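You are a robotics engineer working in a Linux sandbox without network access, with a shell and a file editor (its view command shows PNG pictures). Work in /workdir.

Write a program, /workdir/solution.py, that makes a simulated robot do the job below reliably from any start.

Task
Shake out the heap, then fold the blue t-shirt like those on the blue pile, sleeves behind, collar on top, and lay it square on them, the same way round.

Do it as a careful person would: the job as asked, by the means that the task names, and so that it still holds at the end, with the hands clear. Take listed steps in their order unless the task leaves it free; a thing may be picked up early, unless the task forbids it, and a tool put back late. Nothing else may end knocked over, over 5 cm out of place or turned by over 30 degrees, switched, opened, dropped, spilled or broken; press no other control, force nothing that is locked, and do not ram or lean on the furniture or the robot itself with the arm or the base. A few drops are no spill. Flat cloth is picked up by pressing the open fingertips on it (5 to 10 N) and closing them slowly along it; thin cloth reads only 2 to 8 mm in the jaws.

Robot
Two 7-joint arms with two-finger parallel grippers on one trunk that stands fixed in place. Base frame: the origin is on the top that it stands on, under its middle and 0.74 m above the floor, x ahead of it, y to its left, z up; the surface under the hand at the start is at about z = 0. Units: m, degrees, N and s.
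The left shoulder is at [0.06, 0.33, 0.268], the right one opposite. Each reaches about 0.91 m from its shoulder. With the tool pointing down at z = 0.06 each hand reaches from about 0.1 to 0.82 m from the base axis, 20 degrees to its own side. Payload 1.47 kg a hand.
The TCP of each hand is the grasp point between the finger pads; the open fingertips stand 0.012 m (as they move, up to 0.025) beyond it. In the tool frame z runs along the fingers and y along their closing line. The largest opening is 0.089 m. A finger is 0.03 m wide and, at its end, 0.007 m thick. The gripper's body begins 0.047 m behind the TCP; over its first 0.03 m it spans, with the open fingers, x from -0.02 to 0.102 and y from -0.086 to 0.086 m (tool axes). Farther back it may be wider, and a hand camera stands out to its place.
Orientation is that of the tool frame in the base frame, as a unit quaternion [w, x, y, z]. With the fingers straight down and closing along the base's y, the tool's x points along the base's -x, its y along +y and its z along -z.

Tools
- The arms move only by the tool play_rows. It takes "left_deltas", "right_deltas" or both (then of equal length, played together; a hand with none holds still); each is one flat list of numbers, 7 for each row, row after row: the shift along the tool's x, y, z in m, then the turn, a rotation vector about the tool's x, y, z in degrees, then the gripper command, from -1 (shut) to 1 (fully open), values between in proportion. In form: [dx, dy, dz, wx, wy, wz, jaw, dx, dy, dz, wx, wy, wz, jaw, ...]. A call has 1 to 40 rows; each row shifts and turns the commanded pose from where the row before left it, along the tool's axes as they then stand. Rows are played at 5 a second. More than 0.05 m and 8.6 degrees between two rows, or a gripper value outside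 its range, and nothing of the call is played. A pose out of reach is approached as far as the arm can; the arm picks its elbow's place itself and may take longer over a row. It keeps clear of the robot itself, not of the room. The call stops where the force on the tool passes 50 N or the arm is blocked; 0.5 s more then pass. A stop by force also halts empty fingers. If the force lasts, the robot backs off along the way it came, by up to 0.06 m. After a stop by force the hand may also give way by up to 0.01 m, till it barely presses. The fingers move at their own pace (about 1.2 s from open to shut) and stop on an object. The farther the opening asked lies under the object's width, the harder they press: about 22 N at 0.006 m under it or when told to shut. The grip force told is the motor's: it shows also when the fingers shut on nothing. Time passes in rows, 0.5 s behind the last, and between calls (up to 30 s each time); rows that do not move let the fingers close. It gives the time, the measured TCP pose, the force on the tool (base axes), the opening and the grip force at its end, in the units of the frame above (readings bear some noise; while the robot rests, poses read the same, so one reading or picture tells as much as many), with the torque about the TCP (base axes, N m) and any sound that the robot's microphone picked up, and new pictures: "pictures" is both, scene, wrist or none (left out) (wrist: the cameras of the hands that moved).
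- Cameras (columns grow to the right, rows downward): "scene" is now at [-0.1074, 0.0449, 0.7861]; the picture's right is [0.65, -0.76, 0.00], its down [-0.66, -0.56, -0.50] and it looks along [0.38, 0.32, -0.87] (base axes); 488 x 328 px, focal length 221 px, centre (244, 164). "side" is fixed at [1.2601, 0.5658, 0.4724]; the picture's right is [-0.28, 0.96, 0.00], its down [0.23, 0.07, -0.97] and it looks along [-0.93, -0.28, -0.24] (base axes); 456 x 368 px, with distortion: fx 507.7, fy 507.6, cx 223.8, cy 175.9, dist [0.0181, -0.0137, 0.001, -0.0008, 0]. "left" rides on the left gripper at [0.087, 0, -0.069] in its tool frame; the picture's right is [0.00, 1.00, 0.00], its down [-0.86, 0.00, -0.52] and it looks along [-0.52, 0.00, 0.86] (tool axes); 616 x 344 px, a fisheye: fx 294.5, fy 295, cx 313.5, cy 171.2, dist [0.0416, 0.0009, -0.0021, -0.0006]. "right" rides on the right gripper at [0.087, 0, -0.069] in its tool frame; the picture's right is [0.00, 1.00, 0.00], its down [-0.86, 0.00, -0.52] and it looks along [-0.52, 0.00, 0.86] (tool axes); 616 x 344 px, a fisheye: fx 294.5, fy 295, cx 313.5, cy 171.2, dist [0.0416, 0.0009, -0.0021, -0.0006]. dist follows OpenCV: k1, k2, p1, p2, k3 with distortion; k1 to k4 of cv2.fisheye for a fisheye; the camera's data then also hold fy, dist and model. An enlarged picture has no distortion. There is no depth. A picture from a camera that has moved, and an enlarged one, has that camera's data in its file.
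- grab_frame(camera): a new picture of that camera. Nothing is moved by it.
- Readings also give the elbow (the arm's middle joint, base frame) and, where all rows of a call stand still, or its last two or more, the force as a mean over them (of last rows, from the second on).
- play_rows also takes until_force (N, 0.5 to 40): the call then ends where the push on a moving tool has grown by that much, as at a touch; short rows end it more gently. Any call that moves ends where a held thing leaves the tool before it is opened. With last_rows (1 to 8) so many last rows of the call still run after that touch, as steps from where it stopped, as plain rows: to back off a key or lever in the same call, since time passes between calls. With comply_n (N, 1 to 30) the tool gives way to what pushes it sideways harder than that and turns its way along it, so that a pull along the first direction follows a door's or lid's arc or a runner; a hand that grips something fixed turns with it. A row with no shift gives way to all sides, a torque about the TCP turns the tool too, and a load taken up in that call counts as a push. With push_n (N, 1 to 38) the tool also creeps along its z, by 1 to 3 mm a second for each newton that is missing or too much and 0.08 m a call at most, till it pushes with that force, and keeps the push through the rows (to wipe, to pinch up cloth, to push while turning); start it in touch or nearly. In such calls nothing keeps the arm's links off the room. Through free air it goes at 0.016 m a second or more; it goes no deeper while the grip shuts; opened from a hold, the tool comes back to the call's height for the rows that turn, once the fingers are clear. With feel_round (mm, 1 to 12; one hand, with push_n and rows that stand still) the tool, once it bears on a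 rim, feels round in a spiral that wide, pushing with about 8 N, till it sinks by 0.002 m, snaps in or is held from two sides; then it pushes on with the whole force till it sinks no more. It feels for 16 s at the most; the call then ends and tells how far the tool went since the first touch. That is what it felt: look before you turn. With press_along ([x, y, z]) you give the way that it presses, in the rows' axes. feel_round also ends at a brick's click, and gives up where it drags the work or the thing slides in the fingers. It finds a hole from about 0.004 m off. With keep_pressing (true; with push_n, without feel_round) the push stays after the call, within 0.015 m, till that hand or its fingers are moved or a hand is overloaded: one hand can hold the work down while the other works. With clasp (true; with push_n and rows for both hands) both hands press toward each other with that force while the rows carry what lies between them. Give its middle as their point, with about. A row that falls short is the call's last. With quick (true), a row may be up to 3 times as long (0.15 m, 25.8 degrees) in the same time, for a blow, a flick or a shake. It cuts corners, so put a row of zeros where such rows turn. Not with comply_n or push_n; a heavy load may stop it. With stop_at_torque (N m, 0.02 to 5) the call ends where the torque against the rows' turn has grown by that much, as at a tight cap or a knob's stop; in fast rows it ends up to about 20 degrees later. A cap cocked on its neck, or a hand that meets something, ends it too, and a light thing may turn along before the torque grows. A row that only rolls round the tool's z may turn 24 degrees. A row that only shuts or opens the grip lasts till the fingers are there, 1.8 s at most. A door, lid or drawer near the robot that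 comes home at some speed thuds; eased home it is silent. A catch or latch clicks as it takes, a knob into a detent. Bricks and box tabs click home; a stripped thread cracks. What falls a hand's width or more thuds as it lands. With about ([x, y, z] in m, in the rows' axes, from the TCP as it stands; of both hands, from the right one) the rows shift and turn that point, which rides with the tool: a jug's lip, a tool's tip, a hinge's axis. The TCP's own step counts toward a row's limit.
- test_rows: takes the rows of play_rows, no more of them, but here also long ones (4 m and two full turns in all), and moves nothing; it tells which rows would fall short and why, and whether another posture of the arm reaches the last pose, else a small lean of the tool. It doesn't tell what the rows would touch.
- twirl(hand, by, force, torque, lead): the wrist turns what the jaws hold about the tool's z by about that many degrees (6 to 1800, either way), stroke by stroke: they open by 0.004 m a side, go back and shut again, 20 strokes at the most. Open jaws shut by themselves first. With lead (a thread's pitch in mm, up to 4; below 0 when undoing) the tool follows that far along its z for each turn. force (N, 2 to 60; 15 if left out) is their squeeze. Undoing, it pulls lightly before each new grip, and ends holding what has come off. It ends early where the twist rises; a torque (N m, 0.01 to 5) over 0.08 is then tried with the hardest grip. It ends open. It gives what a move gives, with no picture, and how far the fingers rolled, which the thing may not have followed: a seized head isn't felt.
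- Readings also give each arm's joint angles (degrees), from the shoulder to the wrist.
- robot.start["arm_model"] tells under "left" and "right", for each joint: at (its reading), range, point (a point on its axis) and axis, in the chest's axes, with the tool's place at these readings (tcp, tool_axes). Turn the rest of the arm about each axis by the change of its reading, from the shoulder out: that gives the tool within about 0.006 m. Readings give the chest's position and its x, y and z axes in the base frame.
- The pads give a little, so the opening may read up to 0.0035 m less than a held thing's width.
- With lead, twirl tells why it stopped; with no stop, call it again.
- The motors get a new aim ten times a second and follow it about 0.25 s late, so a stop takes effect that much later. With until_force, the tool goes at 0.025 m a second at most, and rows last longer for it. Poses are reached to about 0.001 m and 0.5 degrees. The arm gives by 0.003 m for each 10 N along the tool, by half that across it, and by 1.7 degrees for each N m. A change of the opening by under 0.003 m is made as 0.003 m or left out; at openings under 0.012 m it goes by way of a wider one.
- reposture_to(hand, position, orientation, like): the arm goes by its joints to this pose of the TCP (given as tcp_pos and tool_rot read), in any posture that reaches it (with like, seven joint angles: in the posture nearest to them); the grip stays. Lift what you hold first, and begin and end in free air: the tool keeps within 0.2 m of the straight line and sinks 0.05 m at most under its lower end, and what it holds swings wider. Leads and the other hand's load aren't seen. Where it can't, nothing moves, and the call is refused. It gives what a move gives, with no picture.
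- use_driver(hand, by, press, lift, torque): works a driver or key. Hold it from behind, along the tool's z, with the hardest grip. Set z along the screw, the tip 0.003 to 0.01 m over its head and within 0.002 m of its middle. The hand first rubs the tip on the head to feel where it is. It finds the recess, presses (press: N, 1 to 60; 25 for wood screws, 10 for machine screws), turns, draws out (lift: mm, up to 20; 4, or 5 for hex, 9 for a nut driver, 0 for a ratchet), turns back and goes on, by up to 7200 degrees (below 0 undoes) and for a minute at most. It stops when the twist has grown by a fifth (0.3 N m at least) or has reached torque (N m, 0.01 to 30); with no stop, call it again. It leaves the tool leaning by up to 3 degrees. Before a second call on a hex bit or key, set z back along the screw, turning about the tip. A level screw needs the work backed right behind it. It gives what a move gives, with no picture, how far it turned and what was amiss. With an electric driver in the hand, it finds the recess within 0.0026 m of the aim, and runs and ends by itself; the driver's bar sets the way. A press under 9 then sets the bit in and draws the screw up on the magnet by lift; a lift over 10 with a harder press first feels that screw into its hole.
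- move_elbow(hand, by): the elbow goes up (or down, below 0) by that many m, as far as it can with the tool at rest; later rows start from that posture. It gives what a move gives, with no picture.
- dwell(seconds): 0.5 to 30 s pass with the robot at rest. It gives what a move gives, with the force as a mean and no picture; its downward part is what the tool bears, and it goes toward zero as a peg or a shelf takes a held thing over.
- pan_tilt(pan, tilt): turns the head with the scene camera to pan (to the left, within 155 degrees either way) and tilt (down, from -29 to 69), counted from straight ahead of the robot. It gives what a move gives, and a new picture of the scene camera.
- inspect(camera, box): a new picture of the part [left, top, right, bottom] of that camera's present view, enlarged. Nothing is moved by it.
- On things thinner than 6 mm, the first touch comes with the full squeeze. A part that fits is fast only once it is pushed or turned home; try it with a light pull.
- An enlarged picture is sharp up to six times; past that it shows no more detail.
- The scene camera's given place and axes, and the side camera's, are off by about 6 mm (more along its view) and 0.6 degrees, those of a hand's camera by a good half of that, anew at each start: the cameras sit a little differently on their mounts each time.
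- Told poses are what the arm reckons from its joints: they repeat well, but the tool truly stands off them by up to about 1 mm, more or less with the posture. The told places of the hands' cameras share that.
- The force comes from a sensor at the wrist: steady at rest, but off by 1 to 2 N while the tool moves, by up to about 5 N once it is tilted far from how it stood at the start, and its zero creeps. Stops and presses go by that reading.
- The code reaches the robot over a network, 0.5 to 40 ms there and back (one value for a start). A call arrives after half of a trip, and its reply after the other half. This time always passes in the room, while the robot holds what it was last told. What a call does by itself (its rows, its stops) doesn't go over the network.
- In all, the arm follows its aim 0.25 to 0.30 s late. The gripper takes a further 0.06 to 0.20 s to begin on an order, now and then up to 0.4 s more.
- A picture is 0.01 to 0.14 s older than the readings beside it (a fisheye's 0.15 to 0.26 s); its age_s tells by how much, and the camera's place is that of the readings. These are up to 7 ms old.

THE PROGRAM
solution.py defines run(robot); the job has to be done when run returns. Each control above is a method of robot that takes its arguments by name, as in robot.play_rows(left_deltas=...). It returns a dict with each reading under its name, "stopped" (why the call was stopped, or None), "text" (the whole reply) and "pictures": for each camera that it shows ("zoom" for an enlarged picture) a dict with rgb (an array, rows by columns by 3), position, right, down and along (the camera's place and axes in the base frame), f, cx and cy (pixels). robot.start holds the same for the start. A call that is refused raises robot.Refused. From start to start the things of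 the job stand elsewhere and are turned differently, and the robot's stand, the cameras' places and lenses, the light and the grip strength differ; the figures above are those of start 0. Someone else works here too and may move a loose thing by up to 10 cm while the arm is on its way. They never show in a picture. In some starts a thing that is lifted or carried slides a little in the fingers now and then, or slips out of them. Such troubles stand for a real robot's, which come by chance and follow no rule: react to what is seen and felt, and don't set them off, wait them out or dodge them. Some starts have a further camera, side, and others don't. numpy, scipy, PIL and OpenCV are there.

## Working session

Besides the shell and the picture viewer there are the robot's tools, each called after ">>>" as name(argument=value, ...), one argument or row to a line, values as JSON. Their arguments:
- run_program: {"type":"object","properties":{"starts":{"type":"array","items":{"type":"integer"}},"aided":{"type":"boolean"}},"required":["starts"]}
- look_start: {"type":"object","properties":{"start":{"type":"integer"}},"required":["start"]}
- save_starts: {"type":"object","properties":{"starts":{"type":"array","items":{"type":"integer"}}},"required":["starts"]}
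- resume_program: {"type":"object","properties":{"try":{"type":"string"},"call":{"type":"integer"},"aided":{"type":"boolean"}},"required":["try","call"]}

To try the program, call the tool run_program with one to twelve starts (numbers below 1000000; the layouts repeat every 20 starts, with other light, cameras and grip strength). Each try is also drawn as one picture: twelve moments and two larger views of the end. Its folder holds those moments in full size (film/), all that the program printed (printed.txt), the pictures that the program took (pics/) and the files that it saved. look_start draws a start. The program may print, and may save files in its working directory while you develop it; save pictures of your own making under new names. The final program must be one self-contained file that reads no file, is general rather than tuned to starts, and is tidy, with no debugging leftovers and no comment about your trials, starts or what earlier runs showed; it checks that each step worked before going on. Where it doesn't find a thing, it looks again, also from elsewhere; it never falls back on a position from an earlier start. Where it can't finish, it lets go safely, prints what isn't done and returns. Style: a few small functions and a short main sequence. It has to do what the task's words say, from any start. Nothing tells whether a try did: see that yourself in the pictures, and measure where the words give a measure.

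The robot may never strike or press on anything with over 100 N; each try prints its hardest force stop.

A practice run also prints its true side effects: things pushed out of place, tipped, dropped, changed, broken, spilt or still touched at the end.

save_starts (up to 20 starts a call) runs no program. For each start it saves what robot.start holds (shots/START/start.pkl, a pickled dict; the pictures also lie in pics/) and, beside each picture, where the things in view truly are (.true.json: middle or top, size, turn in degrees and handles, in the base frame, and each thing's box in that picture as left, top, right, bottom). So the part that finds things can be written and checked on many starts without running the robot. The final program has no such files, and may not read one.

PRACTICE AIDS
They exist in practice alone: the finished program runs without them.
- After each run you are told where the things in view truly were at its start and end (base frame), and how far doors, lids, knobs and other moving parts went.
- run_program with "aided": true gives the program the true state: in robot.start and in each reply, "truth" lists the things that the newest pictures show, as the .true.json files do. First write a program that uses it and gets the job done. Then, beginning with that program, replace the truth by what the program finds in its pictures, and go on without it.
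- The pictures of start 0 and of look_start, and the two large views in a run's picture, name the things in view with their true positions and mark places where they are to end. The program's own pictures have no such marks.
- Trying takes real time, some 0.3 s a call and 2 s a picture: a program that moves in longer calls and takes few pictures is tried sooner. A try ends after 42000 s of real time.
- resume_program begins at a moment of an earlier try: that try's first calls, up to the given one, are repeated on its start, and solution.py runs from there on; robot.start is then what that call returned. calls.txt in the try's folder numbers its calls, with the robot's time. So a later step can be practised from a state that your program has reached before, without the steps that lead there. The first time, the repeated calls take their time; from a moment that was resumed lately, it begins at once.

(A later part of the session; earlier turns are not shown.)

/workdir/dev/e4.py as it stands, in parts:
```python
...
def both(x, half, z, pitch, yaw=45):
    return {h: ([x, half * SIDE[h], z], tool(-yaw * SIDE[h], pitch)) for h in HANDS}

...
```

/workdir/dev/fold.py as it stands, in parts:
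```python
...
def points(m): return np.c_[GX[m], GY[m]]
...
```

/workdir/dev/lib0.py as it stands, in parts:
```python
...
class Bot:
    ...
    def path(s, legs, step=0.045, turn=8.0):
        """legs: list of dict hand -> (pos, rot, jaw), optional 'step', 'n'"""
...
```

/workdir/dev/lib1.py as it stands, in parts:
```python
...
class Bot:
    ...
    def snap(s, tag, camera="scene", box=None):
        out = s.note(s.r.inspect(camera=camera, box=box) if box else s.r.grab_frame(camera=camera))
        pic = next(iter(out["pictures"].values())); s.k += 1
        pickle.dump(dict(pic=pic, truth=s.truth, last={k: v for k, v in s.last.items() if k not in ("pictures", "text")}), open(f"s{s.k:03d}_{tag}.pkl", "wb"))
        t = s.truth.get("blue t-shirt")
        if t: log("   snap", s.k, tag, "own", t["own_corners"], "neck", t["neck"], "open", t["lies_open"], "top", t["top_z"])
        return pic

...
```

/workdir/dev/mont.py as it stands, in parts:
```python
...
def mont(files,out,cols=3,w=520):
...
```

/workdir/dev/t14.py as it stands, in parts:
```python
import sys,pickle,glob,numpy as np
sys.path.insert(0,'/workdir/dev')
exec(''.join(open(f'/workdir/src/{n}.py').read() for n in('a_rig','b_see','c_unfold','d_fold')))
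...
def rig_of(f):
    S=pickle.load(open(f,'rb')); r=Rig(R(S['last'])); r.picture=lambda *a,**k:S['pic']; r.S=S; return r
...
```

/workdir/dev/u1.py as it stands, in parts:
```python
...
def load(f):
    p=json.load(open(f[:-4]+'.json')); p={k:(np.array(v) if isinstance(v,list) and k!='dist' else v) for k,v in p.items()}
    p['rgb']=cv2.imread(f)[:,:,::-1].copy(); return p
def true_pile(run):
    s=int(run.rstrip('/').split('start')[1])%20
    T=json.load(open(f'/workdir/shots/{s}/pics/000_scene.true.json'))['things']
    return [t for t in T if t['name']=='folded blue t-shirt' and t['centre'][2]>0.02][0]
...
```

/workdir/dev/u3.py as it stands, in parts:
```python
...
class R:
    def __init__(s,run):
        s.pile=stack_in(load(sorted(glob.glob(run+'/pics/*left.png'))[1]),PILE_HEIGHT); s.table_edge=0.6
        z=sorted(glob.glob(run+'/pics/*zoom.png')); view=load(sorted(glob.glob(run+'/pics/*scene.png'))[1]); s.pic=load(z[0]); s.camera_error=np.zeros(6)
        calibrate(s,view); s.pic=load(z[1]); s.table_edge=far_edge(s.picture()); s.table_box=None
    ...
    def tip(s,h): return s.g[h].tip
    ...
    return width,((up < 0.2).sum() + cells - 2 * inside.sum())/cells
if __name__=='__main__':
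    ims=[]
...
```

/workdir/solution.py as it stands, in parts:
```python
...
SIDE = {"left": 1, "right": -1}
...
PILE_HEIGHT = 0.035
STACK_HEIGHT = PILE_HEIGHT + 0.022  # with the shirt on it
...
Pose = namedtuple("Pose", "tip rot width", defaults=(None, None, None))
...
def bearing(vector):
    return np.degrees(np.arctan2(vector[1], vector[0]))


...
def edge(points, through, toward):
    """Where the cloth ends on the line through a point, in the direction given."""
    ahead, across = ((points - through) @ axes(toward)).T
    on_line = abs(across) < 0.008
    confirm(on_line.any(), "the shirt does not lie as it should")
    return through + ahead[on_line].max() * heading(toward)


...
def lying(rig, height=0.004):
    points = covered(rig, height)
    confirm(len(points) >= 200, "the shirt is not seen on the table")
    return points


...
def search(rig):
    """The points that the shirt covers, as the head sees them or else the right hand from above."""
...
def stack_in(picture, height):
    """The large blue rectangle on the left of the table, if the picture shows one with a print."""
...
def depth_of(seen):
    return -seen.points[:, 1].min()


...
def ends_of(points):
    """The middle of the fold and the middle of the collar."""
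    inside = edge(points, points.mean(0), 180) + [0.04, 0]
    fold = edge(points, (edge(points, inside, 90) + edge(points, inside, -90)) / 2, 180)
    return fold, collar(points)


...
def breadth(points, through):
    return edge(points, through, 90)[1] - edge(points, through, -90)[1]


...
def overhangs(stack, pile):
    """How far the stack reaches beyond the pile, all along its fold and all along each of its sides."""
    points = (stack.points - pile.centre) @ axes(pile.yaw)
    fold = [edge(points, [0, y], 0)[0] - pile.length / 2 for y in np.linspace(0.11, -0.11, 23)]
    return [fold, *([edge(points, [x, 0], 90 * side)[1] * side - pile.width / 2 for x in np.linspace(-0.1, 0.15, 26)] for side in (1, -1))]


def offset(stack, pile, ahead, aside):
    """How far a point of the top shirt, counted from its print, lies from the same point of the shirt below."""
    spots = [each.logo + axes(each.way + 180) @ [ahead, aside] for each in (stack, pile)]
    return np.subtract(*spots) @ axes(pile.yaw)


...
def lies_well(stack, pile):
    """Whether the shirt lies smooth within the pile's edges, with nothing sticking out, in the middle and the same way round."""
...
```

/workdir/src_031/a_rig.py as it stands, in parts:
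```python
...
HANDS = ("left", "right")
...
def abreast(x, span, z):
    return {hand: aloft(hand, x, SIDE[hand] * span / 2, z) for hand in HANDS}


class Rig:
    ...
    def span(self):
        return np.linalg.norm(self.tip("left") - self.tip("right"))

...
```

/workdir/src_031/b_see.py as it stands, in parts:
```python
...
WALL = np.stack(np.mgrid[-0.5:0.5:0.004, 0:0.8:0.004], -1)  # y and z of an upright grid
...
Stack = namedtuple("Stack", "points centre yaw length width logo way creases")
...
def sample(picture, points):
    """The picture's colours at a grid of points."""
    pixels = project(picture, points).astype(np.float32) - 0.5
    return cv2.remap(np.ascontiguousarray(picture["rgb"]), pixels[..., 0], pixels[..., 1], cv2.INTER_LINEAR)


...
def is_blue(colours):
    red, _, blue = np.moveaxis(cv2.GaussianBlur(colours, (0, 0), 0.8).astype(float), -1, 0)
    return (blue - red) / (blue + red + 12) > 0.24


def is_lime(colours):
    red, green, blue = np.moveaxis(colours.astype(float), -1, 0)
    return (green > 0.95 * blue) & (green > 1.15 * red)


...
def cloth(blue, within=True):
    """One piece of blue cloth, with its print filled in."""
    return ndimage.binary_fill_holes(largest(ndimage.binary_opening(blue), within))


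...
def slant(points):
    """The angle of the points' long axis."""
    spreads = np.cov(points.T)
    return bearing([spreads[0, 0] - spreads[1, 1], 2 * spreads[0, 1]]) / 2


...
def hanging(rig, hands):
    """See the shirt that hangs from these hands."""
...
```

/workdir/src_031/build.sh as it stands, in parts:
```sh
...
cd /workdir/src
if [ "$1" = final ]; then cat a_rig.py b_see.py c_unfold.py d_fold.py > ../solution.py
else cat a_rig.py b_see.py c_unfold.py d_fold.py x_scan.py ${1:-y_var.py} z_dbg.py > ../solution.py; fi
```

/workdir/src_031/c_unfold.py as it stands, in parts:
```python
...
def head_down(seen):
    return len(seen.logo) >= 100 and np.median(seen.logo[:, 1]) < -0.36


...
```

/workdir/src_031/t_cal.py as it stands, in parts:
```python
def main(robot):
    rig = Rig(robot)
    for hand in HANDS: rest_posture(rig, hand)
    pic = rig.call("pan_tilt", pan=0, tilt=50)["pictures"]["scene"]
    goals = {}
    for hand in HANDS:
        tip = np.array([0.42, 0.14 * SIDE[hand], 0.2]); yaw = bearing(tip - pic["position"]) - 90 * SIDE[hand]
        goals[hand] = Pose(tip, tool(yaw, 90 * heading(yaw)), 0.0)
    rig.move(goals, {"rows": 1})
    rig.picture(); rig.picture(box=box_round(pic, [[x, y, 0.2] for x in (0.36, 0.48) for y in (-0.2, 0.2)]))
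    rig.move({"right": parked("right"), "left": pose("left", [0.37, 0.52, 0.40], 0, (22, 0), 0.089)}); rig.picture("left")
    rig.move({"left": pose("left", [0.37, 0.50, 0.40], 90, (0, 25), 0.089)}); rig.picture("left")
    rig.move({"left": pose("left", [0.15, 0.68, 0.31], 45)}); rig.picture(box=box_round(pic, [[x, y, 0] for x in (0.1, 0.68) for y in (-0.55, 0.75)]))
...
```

View /workdir/v/m.png

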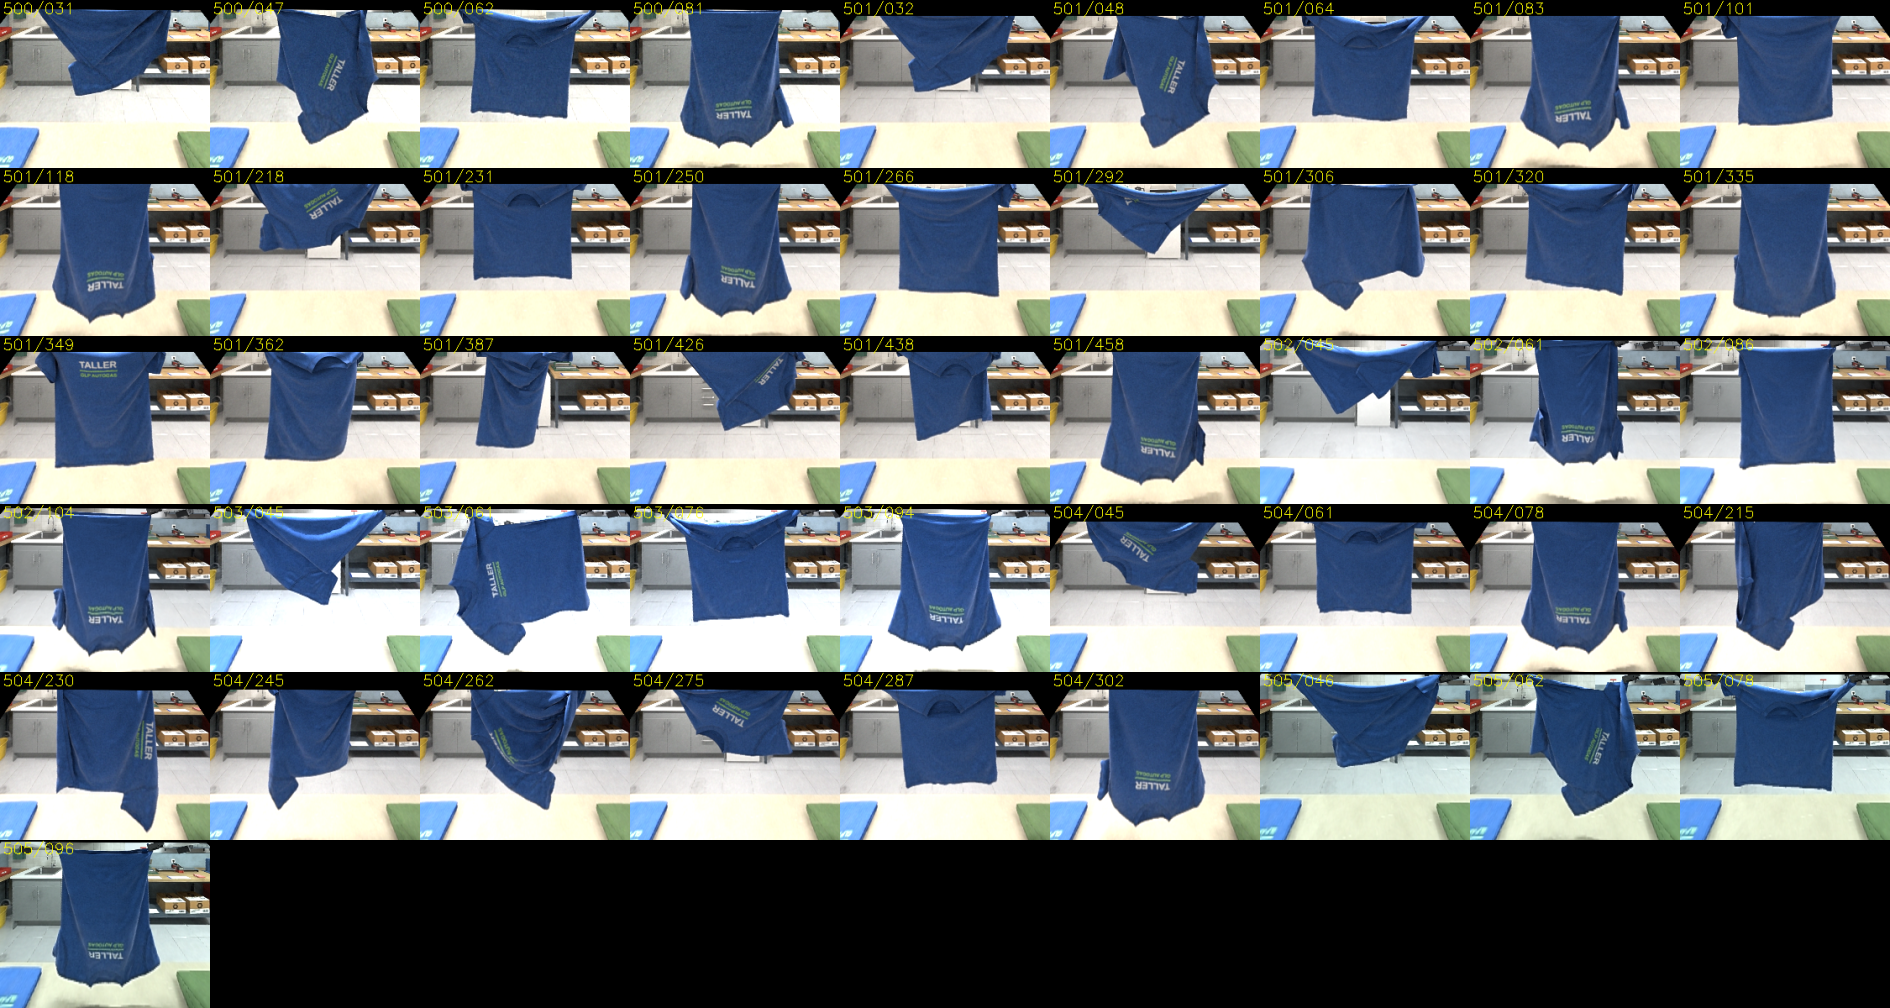

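```bash
cd /workdir; cat dev/t14.py | head -40; cat > dev/u4.py <<'E'
import sys,glob; sys.path.insert(0,'/workdir/dev')
import u3
from t14 import *
def items():
    for f in sorted(glob.glob('runs/0[123]*/s*_spread.pkl')):
        try: yield f[5:-11].replace('_start','/'),rig_of(f)
        except Exception as e: pass
    for run in sorted(glob.glob('runs/03[1-9]*')):
        if glob.glob(run+'/s*.pkl'): continue
        r=u3.R(run); r.g=abreast(0.42,0.4,0.76)
        for f in sorted(glob.glob(run+'/pics/*scene.png'))[2:]:
            r.pic=u3.load(f); yield f[5:-10].replace('_start','/').replace('pics/',''),r
def parts(rig):
    picture, grip = rig.picture(), np.mean([rig.tip(hand) for hand in HANDS], axis=0)
    wall = np.insert(WALL, 0, grip[0], axis=-1); rays = wall - picture["position"]
    behind = wall - rays * (wall[..., 2:] - 0.03) / np.minimum(rays[..., 2:], -1e-6)
    on_pile = (behind[..., :2] > rig.pile.points.min(0) - 0.03).all(-1) & (behind[..., 0] < rig.table_edge)
    colours = sample(picture, wall); blue = is_blue(colours)
    shirt = cloth(blue & ~on_pile, np.linalg.norm(WALL - grip[1:] + [0, 0.2], axis=-1) < 0.15)
    lime = is_lime(colours) & ndimage.binary_erosion(ndimage.binary_fill_holes(ndimage.binary_closing(shirt, iterations=4)), iterations=2)
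    pale = ndimage.binary_erosion(shirt, iterations=3) & ~blue
    return colours,shirt,lime,pale
if __name__=='__main__':
    from mont import mont
    ims=[]; both=[]; n=0
    for name,rig in items():
        colours,shirt,lime,pale=parts(rig); n+=1
        if shirt.sum()<100: continue
        g=colours[...,1]/np.median(colours[shirt,1]); c=[int((pale&(g>k)).sum()) for k in(0,1.15,1.3,1.5)]
        if lime.sum()>150: both.append(c)
        elif lime.sum()<=30 and pale.sum()>60:
            print(name,lime.sum(),c)
            im=np.clip(colours.transpose(1,0,2)[::-1,::-1,::-1]*1.5,0,255).astype(np.uint8).copy(); cv2.putText(im,name,(3,16),0,0.6,(0,255,255),1); ims.append(im)
    print(n,np.percentile(both,[0,2,10,50],axis=0)); mont(ims,'v/m.png',8,230)
E
python dev/u4.py
```

```text
import sys,pickle,glob,numpy as np
sys.path.insert(0,'/workdir/dev')
exec(''.join(open(f'/workdir/src/{n}.py').read() for n in('a_rig','b_see','c_unfold','d_fold')))
class R:
    def __init__(s,last): s.start=last
def rig_of(f):
    S=pickle.load(open(f,'rb')); r=Rig(R(S['last'])); r.picture=lambda *a,**k:S['pic']; r.S=S; return r
r3=lambda v:np.round(v,3).tolist()
if __name__=='__main__':
  for d in sorted(glob.glob('/workdir/runs/018_*')):
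    r=rig_of(d+'/s003_main.pkl'); t=r.S['truth']['folded blue t-shirt']; s=stack_in(r.S['pic'],0.035)
    print(d[-7:],r3(s.centre-t['centre'][:2]),round(s.yaw-t['yaw']+90,1),r3([s.length,s.width]),r3((s.logo-s.centre)@axes(s.yaw)),round((s.way-s.yaw)%360,1),r3(far_edge(rig_of(d+'/s005_main.pkl').S['pic'])))
  for f in sorted(glob.glob('/workdir/runs/007_*/*spread.pkl')):
    r=rig_of(f); r.pile=s; r.table_edge=0.6; z=r.tip('left')[2]
    points,printed=hanging(r,HANDS); lowest=farthest(points,[0,-1]); corners={h:farthest(points,[0.6*SIDE[h],-1]) for h in HANDS}
    blue=is_blue(sample(r.S['pic'],np.insert(WALL,0,r.tip('left')[0],axis=-1))); m=np.zeros(blue.shape,bool); m[tuple(np.round((points-WALL[0,0])/0.004).astype(int).T)]=1
    span=(r.now['left_tcp_pos'][1]-r.now['right_tcp_pos'][1])/0.93
    print(f[18:-11],kind_of_hold(span,z-lowest[1],lowest,corners),r3([span,r.span(),z-lowest[1],lowest[0]]),r3(corners['left']-corners['right']),(m&~blue).sum())Traceback (most recent call last):
  File "/workdir/dev/u4.py", line 27, in <module>
    colours,shirt,lime,pale=parts(rig); n+=1
                            ~~~~~^^^^^
  File "/workdir/dev/u4.py", line 17, in parts
    on_pile = (behind[..., :2] > rig.pile.points.min(0) - 0.03).all(-1) & (behind[..., 0] < rig.table_edge)
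                                 ^^^^^^^^^^^^^^^
AttributeError: 'NoneType' object has no attribute 'points'
```

View /workdir/v/m.png

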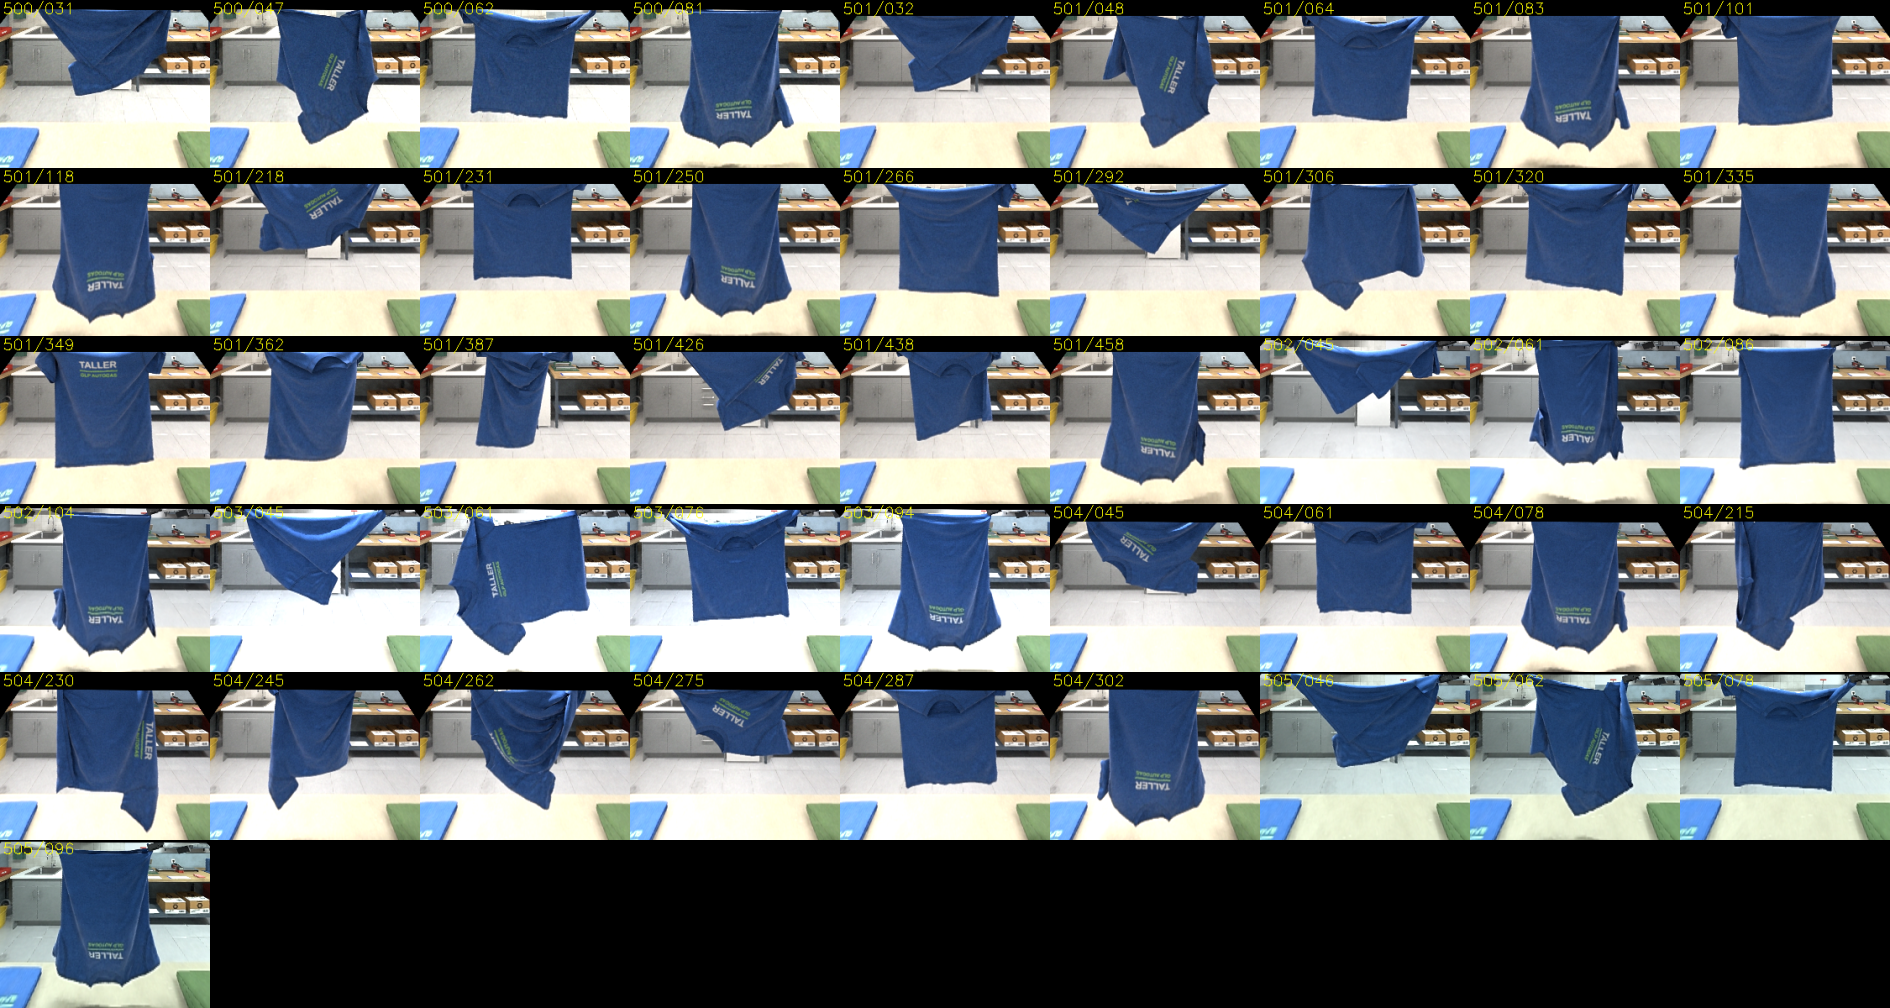

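```bash
cd /workdir; python - <<'E'
s=open('dev/u4.py').read()
s=s.replace("""        try: yield f[5:-11].replace('_start','/'),rig_of(f)
        except Exception as e: pass
""","""        r=rig_of(f); t=u3.true_pile(f.rsplit('/',1)[0]); r.table_edge=0.6
        r.pile=Stack(np.array([t['centre'][:2]])-[0.185,0.15],*[None]*7)
        yield f[5:-11].replace('_start','/'),r
""")
open('dev/u4.py','w').write(s)
E
python dev/u4.py
```

```text
019/41/s013 0 [247, 202, 185, 163]
019/41/s017 0 [225, 183, 165, 143]
019/44/s015 0 [230, 188, 173, 146]
019/44/s019 9 [228, 213, 199, 186]
019/49/s018 0 [245, 202, 174, 148]
019/50/s013 0 [238, 182, 154, 100]
019/52/s013 0 [280, 227, 209, 157]
024/4/s009 0 [285, 253, 216, 183]
025/205/s020 0 [75, 75, 75, 72]
026/216/s013 9 [303, 260, 227, 191]
026/219/s013 0 [255, 213, 193, 168]
027/309/s025 0 [214, 214, 213, 128]
031/501/020 0 [64, 62, 54, 38]
031/501/292 14 [87, 61, 47, 30]
031/501/335 0 [231, 231, 155, 43]
031/501/417 0 [81, 81, 81, 53]
508 [[  0.     0.     0.     0.  ]
 [328.58 315.02 238.42 159.86]
 [467.   429.5  376.9  310.6 ]
 [630.   569.   518.   425.5 ]]
```

View /workdir/v/m.png

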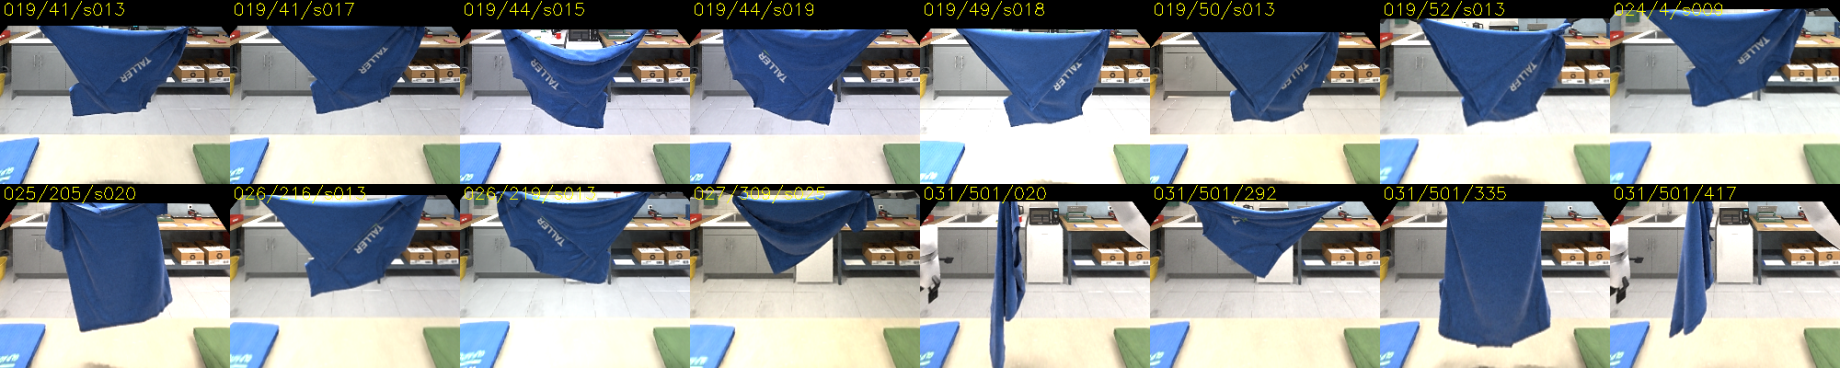

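```bash
cd /workdir; cat > dev/u5.py <<'E'
from u4 import *
rows=[]
for name,rig in items():
    colours,shirt,lime,pale=parts(rig)
    if shirt.sum()<100: continue
    G=colours[...,1].astype(float); g=G/np.median(colours[shirt,1]); loc=G/ndimage.minimum_filter(G+1,5)
    if lime.sum()<=30 and pale.sum()>45: print(name,[int((pale&(g>k)).sum()) for k in(0,1.5,1.7,1.9)],[int((pale&(loc>k)).sum()) for k in(1.3,1.5,1.7)])
    seen=hanging(rig,HANDS)
    if head_down(seen):
        y,z=np.median(seen.logo,0); T=getattr(rig,'S',{}).get('truth',{}).get('blue t-shirt'); grips=''
        if T: grips=[round(float(min(np.linalg.norm(np.array(c)-rig.tip(h)) for c in T['own_corners'][:2])),3) for h in HANDS]
        rows.append((abs(slant(seen.logo)),name,round(rig.span(),3) if hasattr(rig,'span') else None,round(y,3),round(z,3),grips))
rows.sort()
print(len(rows))
for r in rows[-40:]: print('%.1f'%r[0],*r[1:])
E
python dev/u5.py
```

```text
019/41/s013 [247, 163, 142, 117] [219, 205, 187]
019/41/s017 [225, 143, 130, 103] [191, 171, 152]
019/44/s015 [230, 146, 111, 77] [217, 206, 192]
019/44/s019 [228, 186, 165, 141] [210, 200, 186]
019/49/s018 [245, 148, 122, 91] [221, 196, 172]
019/50/s013 [238, 100, 65, 40] [201, 167, 143]
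019/52/s013 [280, 157, 121, 85] [231, 200, 174]
024/13/s018 [47, 0, 0, 0] [15, 3, 0]
024/4/s009 [285, 183, 144, 109] [268, 229, 200]
025/205/s020 [75, 72, 54, 33] [64, 33, 22]
026/216/s013 [303, 191, 153, 116] [265, 233, 197]
026/219/s013 [255, 168, 154, 121] [219, 194, 169]
027/309/s025 [214, 128, 20, 1] [100, 89, 70]
031/501/020 [64, 38, 32, 24] [64, 64, 64]
031/501/292 [87, 30, 18, 13] [77, 65, 52]
031/501/335 [231, 43, 0, 0] [99, 17, 1]
031/501/417 [81, 53, 5, 0] [78, 40, 21]
93
3.4 024/13/s015 0.387 -0.041 -0.445 [0.025, 0.014]
3.5 024/2/s016 0.392 0.016 -0.475 [0.014, 0.02]
3.6 029/427/s018 0.411 0.013 -0.477 [0.02, 0.021]
3.6 027/300/s014 0.418 0.012 -0.48 [0.017, 0.024]
3.6 023/115/s016 0.411 -0.004 -0.468 [0.021, 0.023]
3.7 025/218/s016 0.412 0.008 -0.469 [0.014, 0.027]
3.8 030/444/s020 0.42 0.015 -0.469 [0.024, 0.024]
3.9 026/211/s016 0.404 -0.016 -0.472 [0.021, 0.027]
3.9 024/4/s017 0.407 -0.007 -0.472 [0.021, 0.029]
3.9 026/210/s014 0.423 0.024 -0.472 [0.023, 0.014]
4.2 020/79/s013 0.419 0.02 -0.436 [0.015, 0.027]
4.2 025/210/s014 0.418 0.022 -0.468 [0.018, 0.021]
5.0 026/203/s030 0.427 0.017 -0.465 [0.022, 0.022]
5.0 029/433/s016 0.424 0.009 -0.464 [0.015, 0.025]
5.2 030/448/s014 0.405 0.008 -0.469 [0.019, 0.015]
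5.2 031/505/152 None 0.0 -0.528 
5.3 025/216/s011 0.396 0.044 -0.384 [0.016, 0.027]
5.3 031/504/302 None 0.012 -0.46 
5.5 028/406/s021 0.418 0.002 -0.477 [0.021, 0.023]
5.6 031/500/081 None 0.012 -0.464 
5.6 022/94/s017 0.413 0.008 -0.472 [0.008, 0.024]
5.8 031/503/094 None -0.008 -0.464 
5.9 025/213/s018 0.411 0.004 -0.464 [0.016, 0.026]
6.1 023/100/s014 0.409 -0.012 -0.473 [0.015, 0.021]
6.1 022/88/s011 0.409 0.016 -0.381 [0.012, 0.024]
6.1 028/403/s016 0.411 -0.016 -0.465 [0.019, 0.03]
6.1 030/450/s014 0.418 -0.0 -0.468 [0.027, 0.023]
7.4 022/95/s017 0.365 -0.012 -0.377 [0.031, 0.029]
7.9 024/1/s014 0.412 0.017 -0.468 [0.023, 0.023]
8.0 020/64/s012 0.386 0.045 -0.436 [0.034, 0.025]
8.6 025/213/s012 0.424 -0.044 -0.425 [0.011, 0.019]
9.0 031/501/458 None -0.016 -0.472 
9.4 031/501/083 None 0.012 -0.472 
10.5 025/212/s014 0.412 -0.002 -0.468 [0.022, 0.02]
10.8 031/501/250 None -0.018 -0.46 
11.0 029/422/s018 0.329 0.024 -0.444 [0.026, 0.047]
11.2 025/205/s012 0.389 0.04 -0.44 [0.025, 0.018]
11.9 022/97/s011 0.37 0.028 -0.441 [0.019, 0.028]
16.4 023/106/s011 0.397 0.04 -0.373 [0.014, 0.016]
16.8 031/501/335 None -0.128 -0.456 
```

```bash
cd /workdir; python dev/story.py runs/025_start212 runs/024_start1 | cut -c1-500; ls runs/025_start212/*.pkl | sed -n '13,22p'; ls runs/024_start1/*.pkl | sed -n '13,22p'; python - <<'E'
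import sys; sys.path.insert(0,'dev')
from u1 import *
import pickle
ims=[]
for r,ks in(('025_start212',range(14,20)),('024_start1',range(14,20)),('030_start450',range(14,20))):
    for k in ks:
        f=glob.glob(f'runs/{r}/s{k:03d}_*.pkl')[0]; im=pickle.load(open(f,'rb'))['pic']['rgb'][:,:,::-1].copy(); cv2.putText(im,f[5:-4],(3,16),0,0.6,(0,255,255),1); ims.append(im)
ims+=[f'runs/031_start501/pics/{n}.png' for n in '458_scene 461_zoom 467_zoom 469_zoom 474_zoom 486_zoom'.split()]
ims+=[f'runs/031_start501/pics/{n}.png' for n in '118_scene 121_zoom 123_zoom 129_zoom 135_zoom 144_zoom'.split()]
ims+=[f for f in sorted(glob.glob('runs/031_start504/pics/*.png')) if 84<int(os.path.basename(f)[:3])<125 and 'zoom' in f][-7:]
mont(ims,'v/m.png',6,320)
E
```

```text
212 DR.82 <7:H002 T202 .69> lowR <9:H002 T300 .46> lowL <11:T200 T300 .64> [d.51 n0] corners <14:H102 H002 .41> [d.65 n0] corners <17:T204 T311 .46> [d.57 n0] corners <20:H101 H002 .40> [d.66 n0] HALVE@210 more0.091 yaw-3.0 flipped(carry right [-48,) flipped(let_go right [-48,) flipped(carry left [-52,) flipped(let_go left [-52,) FOLD_S@241 TAKE_P@253 CHECK True ABORT _ 374 wall 8633.1
1 V1 DR.80 <7:H002 T202 .71> lowR <9:H002 T300 .47> lowL <11:T201 T300 .65> [d.50 n0] corners <14:H102 H002 .41> [d.64 n0] HALVE@162 more0.065 yaw-0.7 flipped(carry left [-44,) flipped(let_go left [-44,) FOLD_S@197 TAKE_P@207 LIES_W@2770.011 CHECK True DL.33 ABORT _ 297 wall 6731.5
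runs/025_start212/s013_find.pkl
runs/025_start212/s014_spread.pkl
runs/025_start212/s015_trail.pkl
runs/025_start212/s016_find.pkl
runs/025_start212/s017_spread.pkl
runs/025_start212/s018_trail.pkl
runs/025_start212/s019_find.pkl
runs/025_start212/s020_spread.pkl
runs/025_start212/s021_trail.pkl
runs/025_start212/s022_halve.pkl
runs/024_start1/s013_find.pkl
runs/024_start1/s014_spread.pkl
runs/024_start1/s015_trail.pkl
runs/024_start1/s016_halve.pkl
runs/024_start1/s017_fold_sides.pkl
runs/024_start1/s018_find.pkl
runs/024_start1/s019_find.pkl
runs/024_start1/s020_view_stack.pkl
runs/024_start1/s021_find.pkl
runs/024_start1/s022_lay_on_pile.pkl
```

View /workdir/v/m.png

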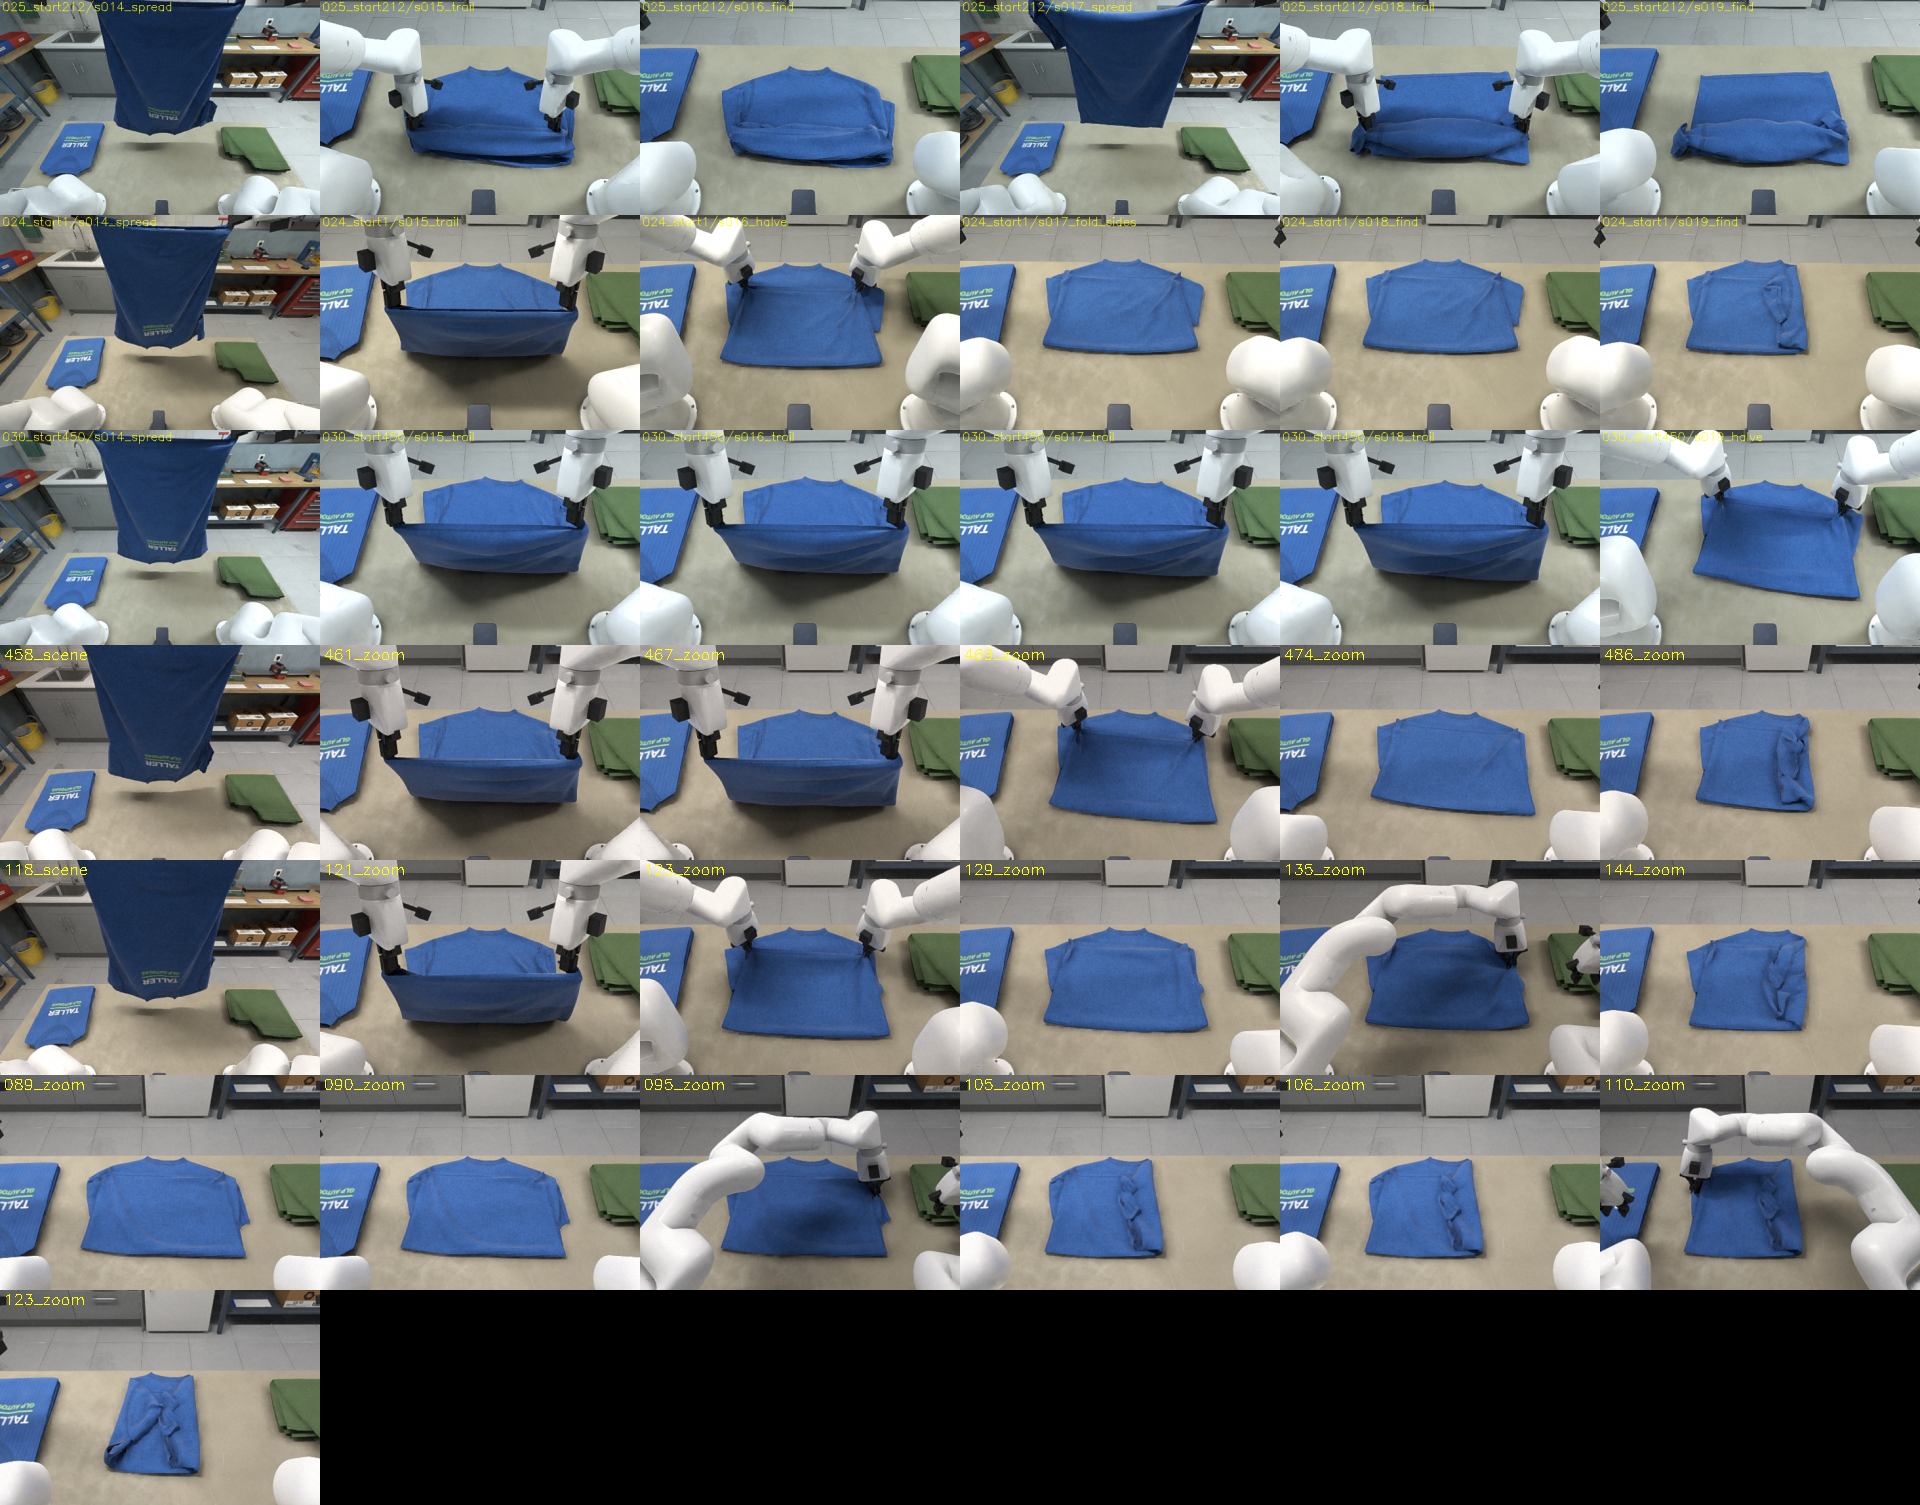

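```bash
cd /workdir; cat > dev/u6.py <<'E'
"""per lay-down (dev and clean runs alike, from pics): table measures, hang measures, first and last offsets"""
from u3 import *
import pickle
OFF={'026':0.045,'027':0.045,'028':0.045,'029':0.045,'030':0.045,'031':0.047}
def all_laydowns(run):
    fs=sorted(f for f in glob.glob(run+'/pics/*.png') if '/000_' not in f); out=[]
    for i,f in enumerate(fs):
        if f.endswith('left.png') and fs[i-1].endswith('scene.png') and fs[i-2].endswith('zoom.png'):
            j=i-2
            while not fs[j].endswith('left.png'): j-=1
            k=i; vs=[]
            while k<len(fs) and not fs[k].endswith('scene.png'):
                if fs[k].endswith('left.png'): vs.append(fs[k])
                k+=1
            out.append((fs[j],fs[j+1],fs[i-1],vs))
    return out
if __name__=='__main__':
  rows=[]
  for run in sys.argv[1:]:
    r=R(run); src=open(run+'/solution.py').read(); import re
    m=re.search(r'length / 2 - ([0-9.]+)\) \* heading',src); off=float(m.group(1)) if m else 0
    for pf,tf,hf,vs in all_laydowns(run):
        pile=r.pile=stack_in(load(pf),PILE_HEIGHT); r.pic=load(tf); P=lying(r,0.01); fold,top=ends_of(P); L=top[0]-fold[0]
        u=(top-fold)/np.linalg.norm(top-fold); W=[breadth(P,fold+d*u) for d in(0.05,0.18,0.29)]
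        sides={h:edge(P,fold+[0.04,0],90*SIDE[h]) for h in HANDS}
        g={h:edge(P,s-[0,0.032*SIDE[h]],180)+[0.019,0] for h,s in sides.items()}
        skew=bearing(top-fold)+90-bearing(g['left']-g['right'])
        mids=[(edge(P,fold+d*u,90)+edge(P,fold+d*u,-90))/2 for d in(0.1,0.29)]; body=bearing(mids[1]-fold)+90-bearing(g['left']-g['right'])
        x=pile.centre[0]+L/2-off-0.12; r.g={h:Pose(np.array([x,g[h][1]-fold[1],L+0.05])) for h in HANDS}; r.pic=load(hf); seen=hanging(r,HANDS)
        lz=np.median(seen.logo,0) if len(seen.logo) else np.zeros(2)
        a,b=(stack_in(load(v),STACK_HEIGHT) for v in(vs[0],vs[-1]))
        if not a or not b: continue
        sd=overhangs(b,pile); f_,l_,r_=(np.percentile(s,90) for s in sd)
        row=[1000*L,*(1000*np.array(W)),bearing(top-fold),skew,body,1000*depth_of(seen),*(1000*lz),*(1000*offset(a,pile,-0.1,0)),*(1000*offset(b,pile,-0.1,0)),(b.way-pile.way+180)%360-180,1000*f_,1000*l_,1000*r_,1000*max(max(s)-np.median(s) for s in sd),1000*off,pile.yaw,1000*pile.centre[0]]
        rows.append((run[5:].replace('_start','/'),row)); print(rows[-1][0],'L %3.0f W %3.0f %3.0f %3.0f yaw %4.1f skew %4.1f body %4.1f | hang %3.0f logo %3.0f %4.0f | first %3.0f %3.0f last %3.0f %3.0f turn %4.1f | fold %3.0f L %3.0f R %3.0f st %2.0f | off %2.0f pyaw %4.1f px %3.0f'%tuple(row),str(lies_well(b,pile))[0])
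  pickle.dump(rows,open('/workdir/v/u6.pkl','wb'))
E
python dev/u6.py runs/02[6-9]_* runs/03[01]_* 2>&1 | tail -60
```

```text
Traceback (most recent call last):
  File "/workdir/dev/u6.py", line 20, in <module>
    r=R(run); src=open(run+'/solution.py').read(); import re
  File "/workdir/dev/u3.py", line 5, in __init__
    s.pile=stack_in(load(sorted(glob.glob(run+'/pics/*left.png'))[1]),PILE_HEIGHT); s.table_edge=0.6
                         ~~~~~~~~~~~~~~~~~~~~~~~~~~~~~~~~~~~~~~~~^^^
IndexError: list index out of range
```

```bash
cd /workdir; for r in runs/02[6-9]_* runs/030_*; do echo -n "$r $(ls $r/pics 2>/dev/null | wc -l) $(ls $r/*.pkl | wc -l); "; done; df -h /workdir | tail -1
```

```text
runs/026_start203 0 41; runs/026_start205 0 28; runs/026_start210 0 25; runs/026_start211 0 27; runs/026_start216 0 29; runs/026_start219 0 31; runs/027_start300 66 28; runs/027_start302 76 33; runs/027_start307 80 35; runs/027_start308 70 30; runs/027_start309 74 32; runs/027_start313 86 38; runs/028_start401 76 33; runs/028_start403 74 32; runs/028_start406 118 54; runs/028_start409 74 32; runs/028_start411 74 32; runs/028_start419 74 32; runs/029_start420 72 31; runs/029_start422 104 47; runs/029_start425 76 33; runs/029_start427 84 37; runs/029_start433 80 35; runs/029_start436 84 37; runs/030_start441 74 32; runs/030_start443 76 33; runs/030_start444 84 37; runs/030_start448 72 30; runs/030_start450 78 34; runs/030_start455 74 32; /dev/vda        252G  4.2G   77G   6% /
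```

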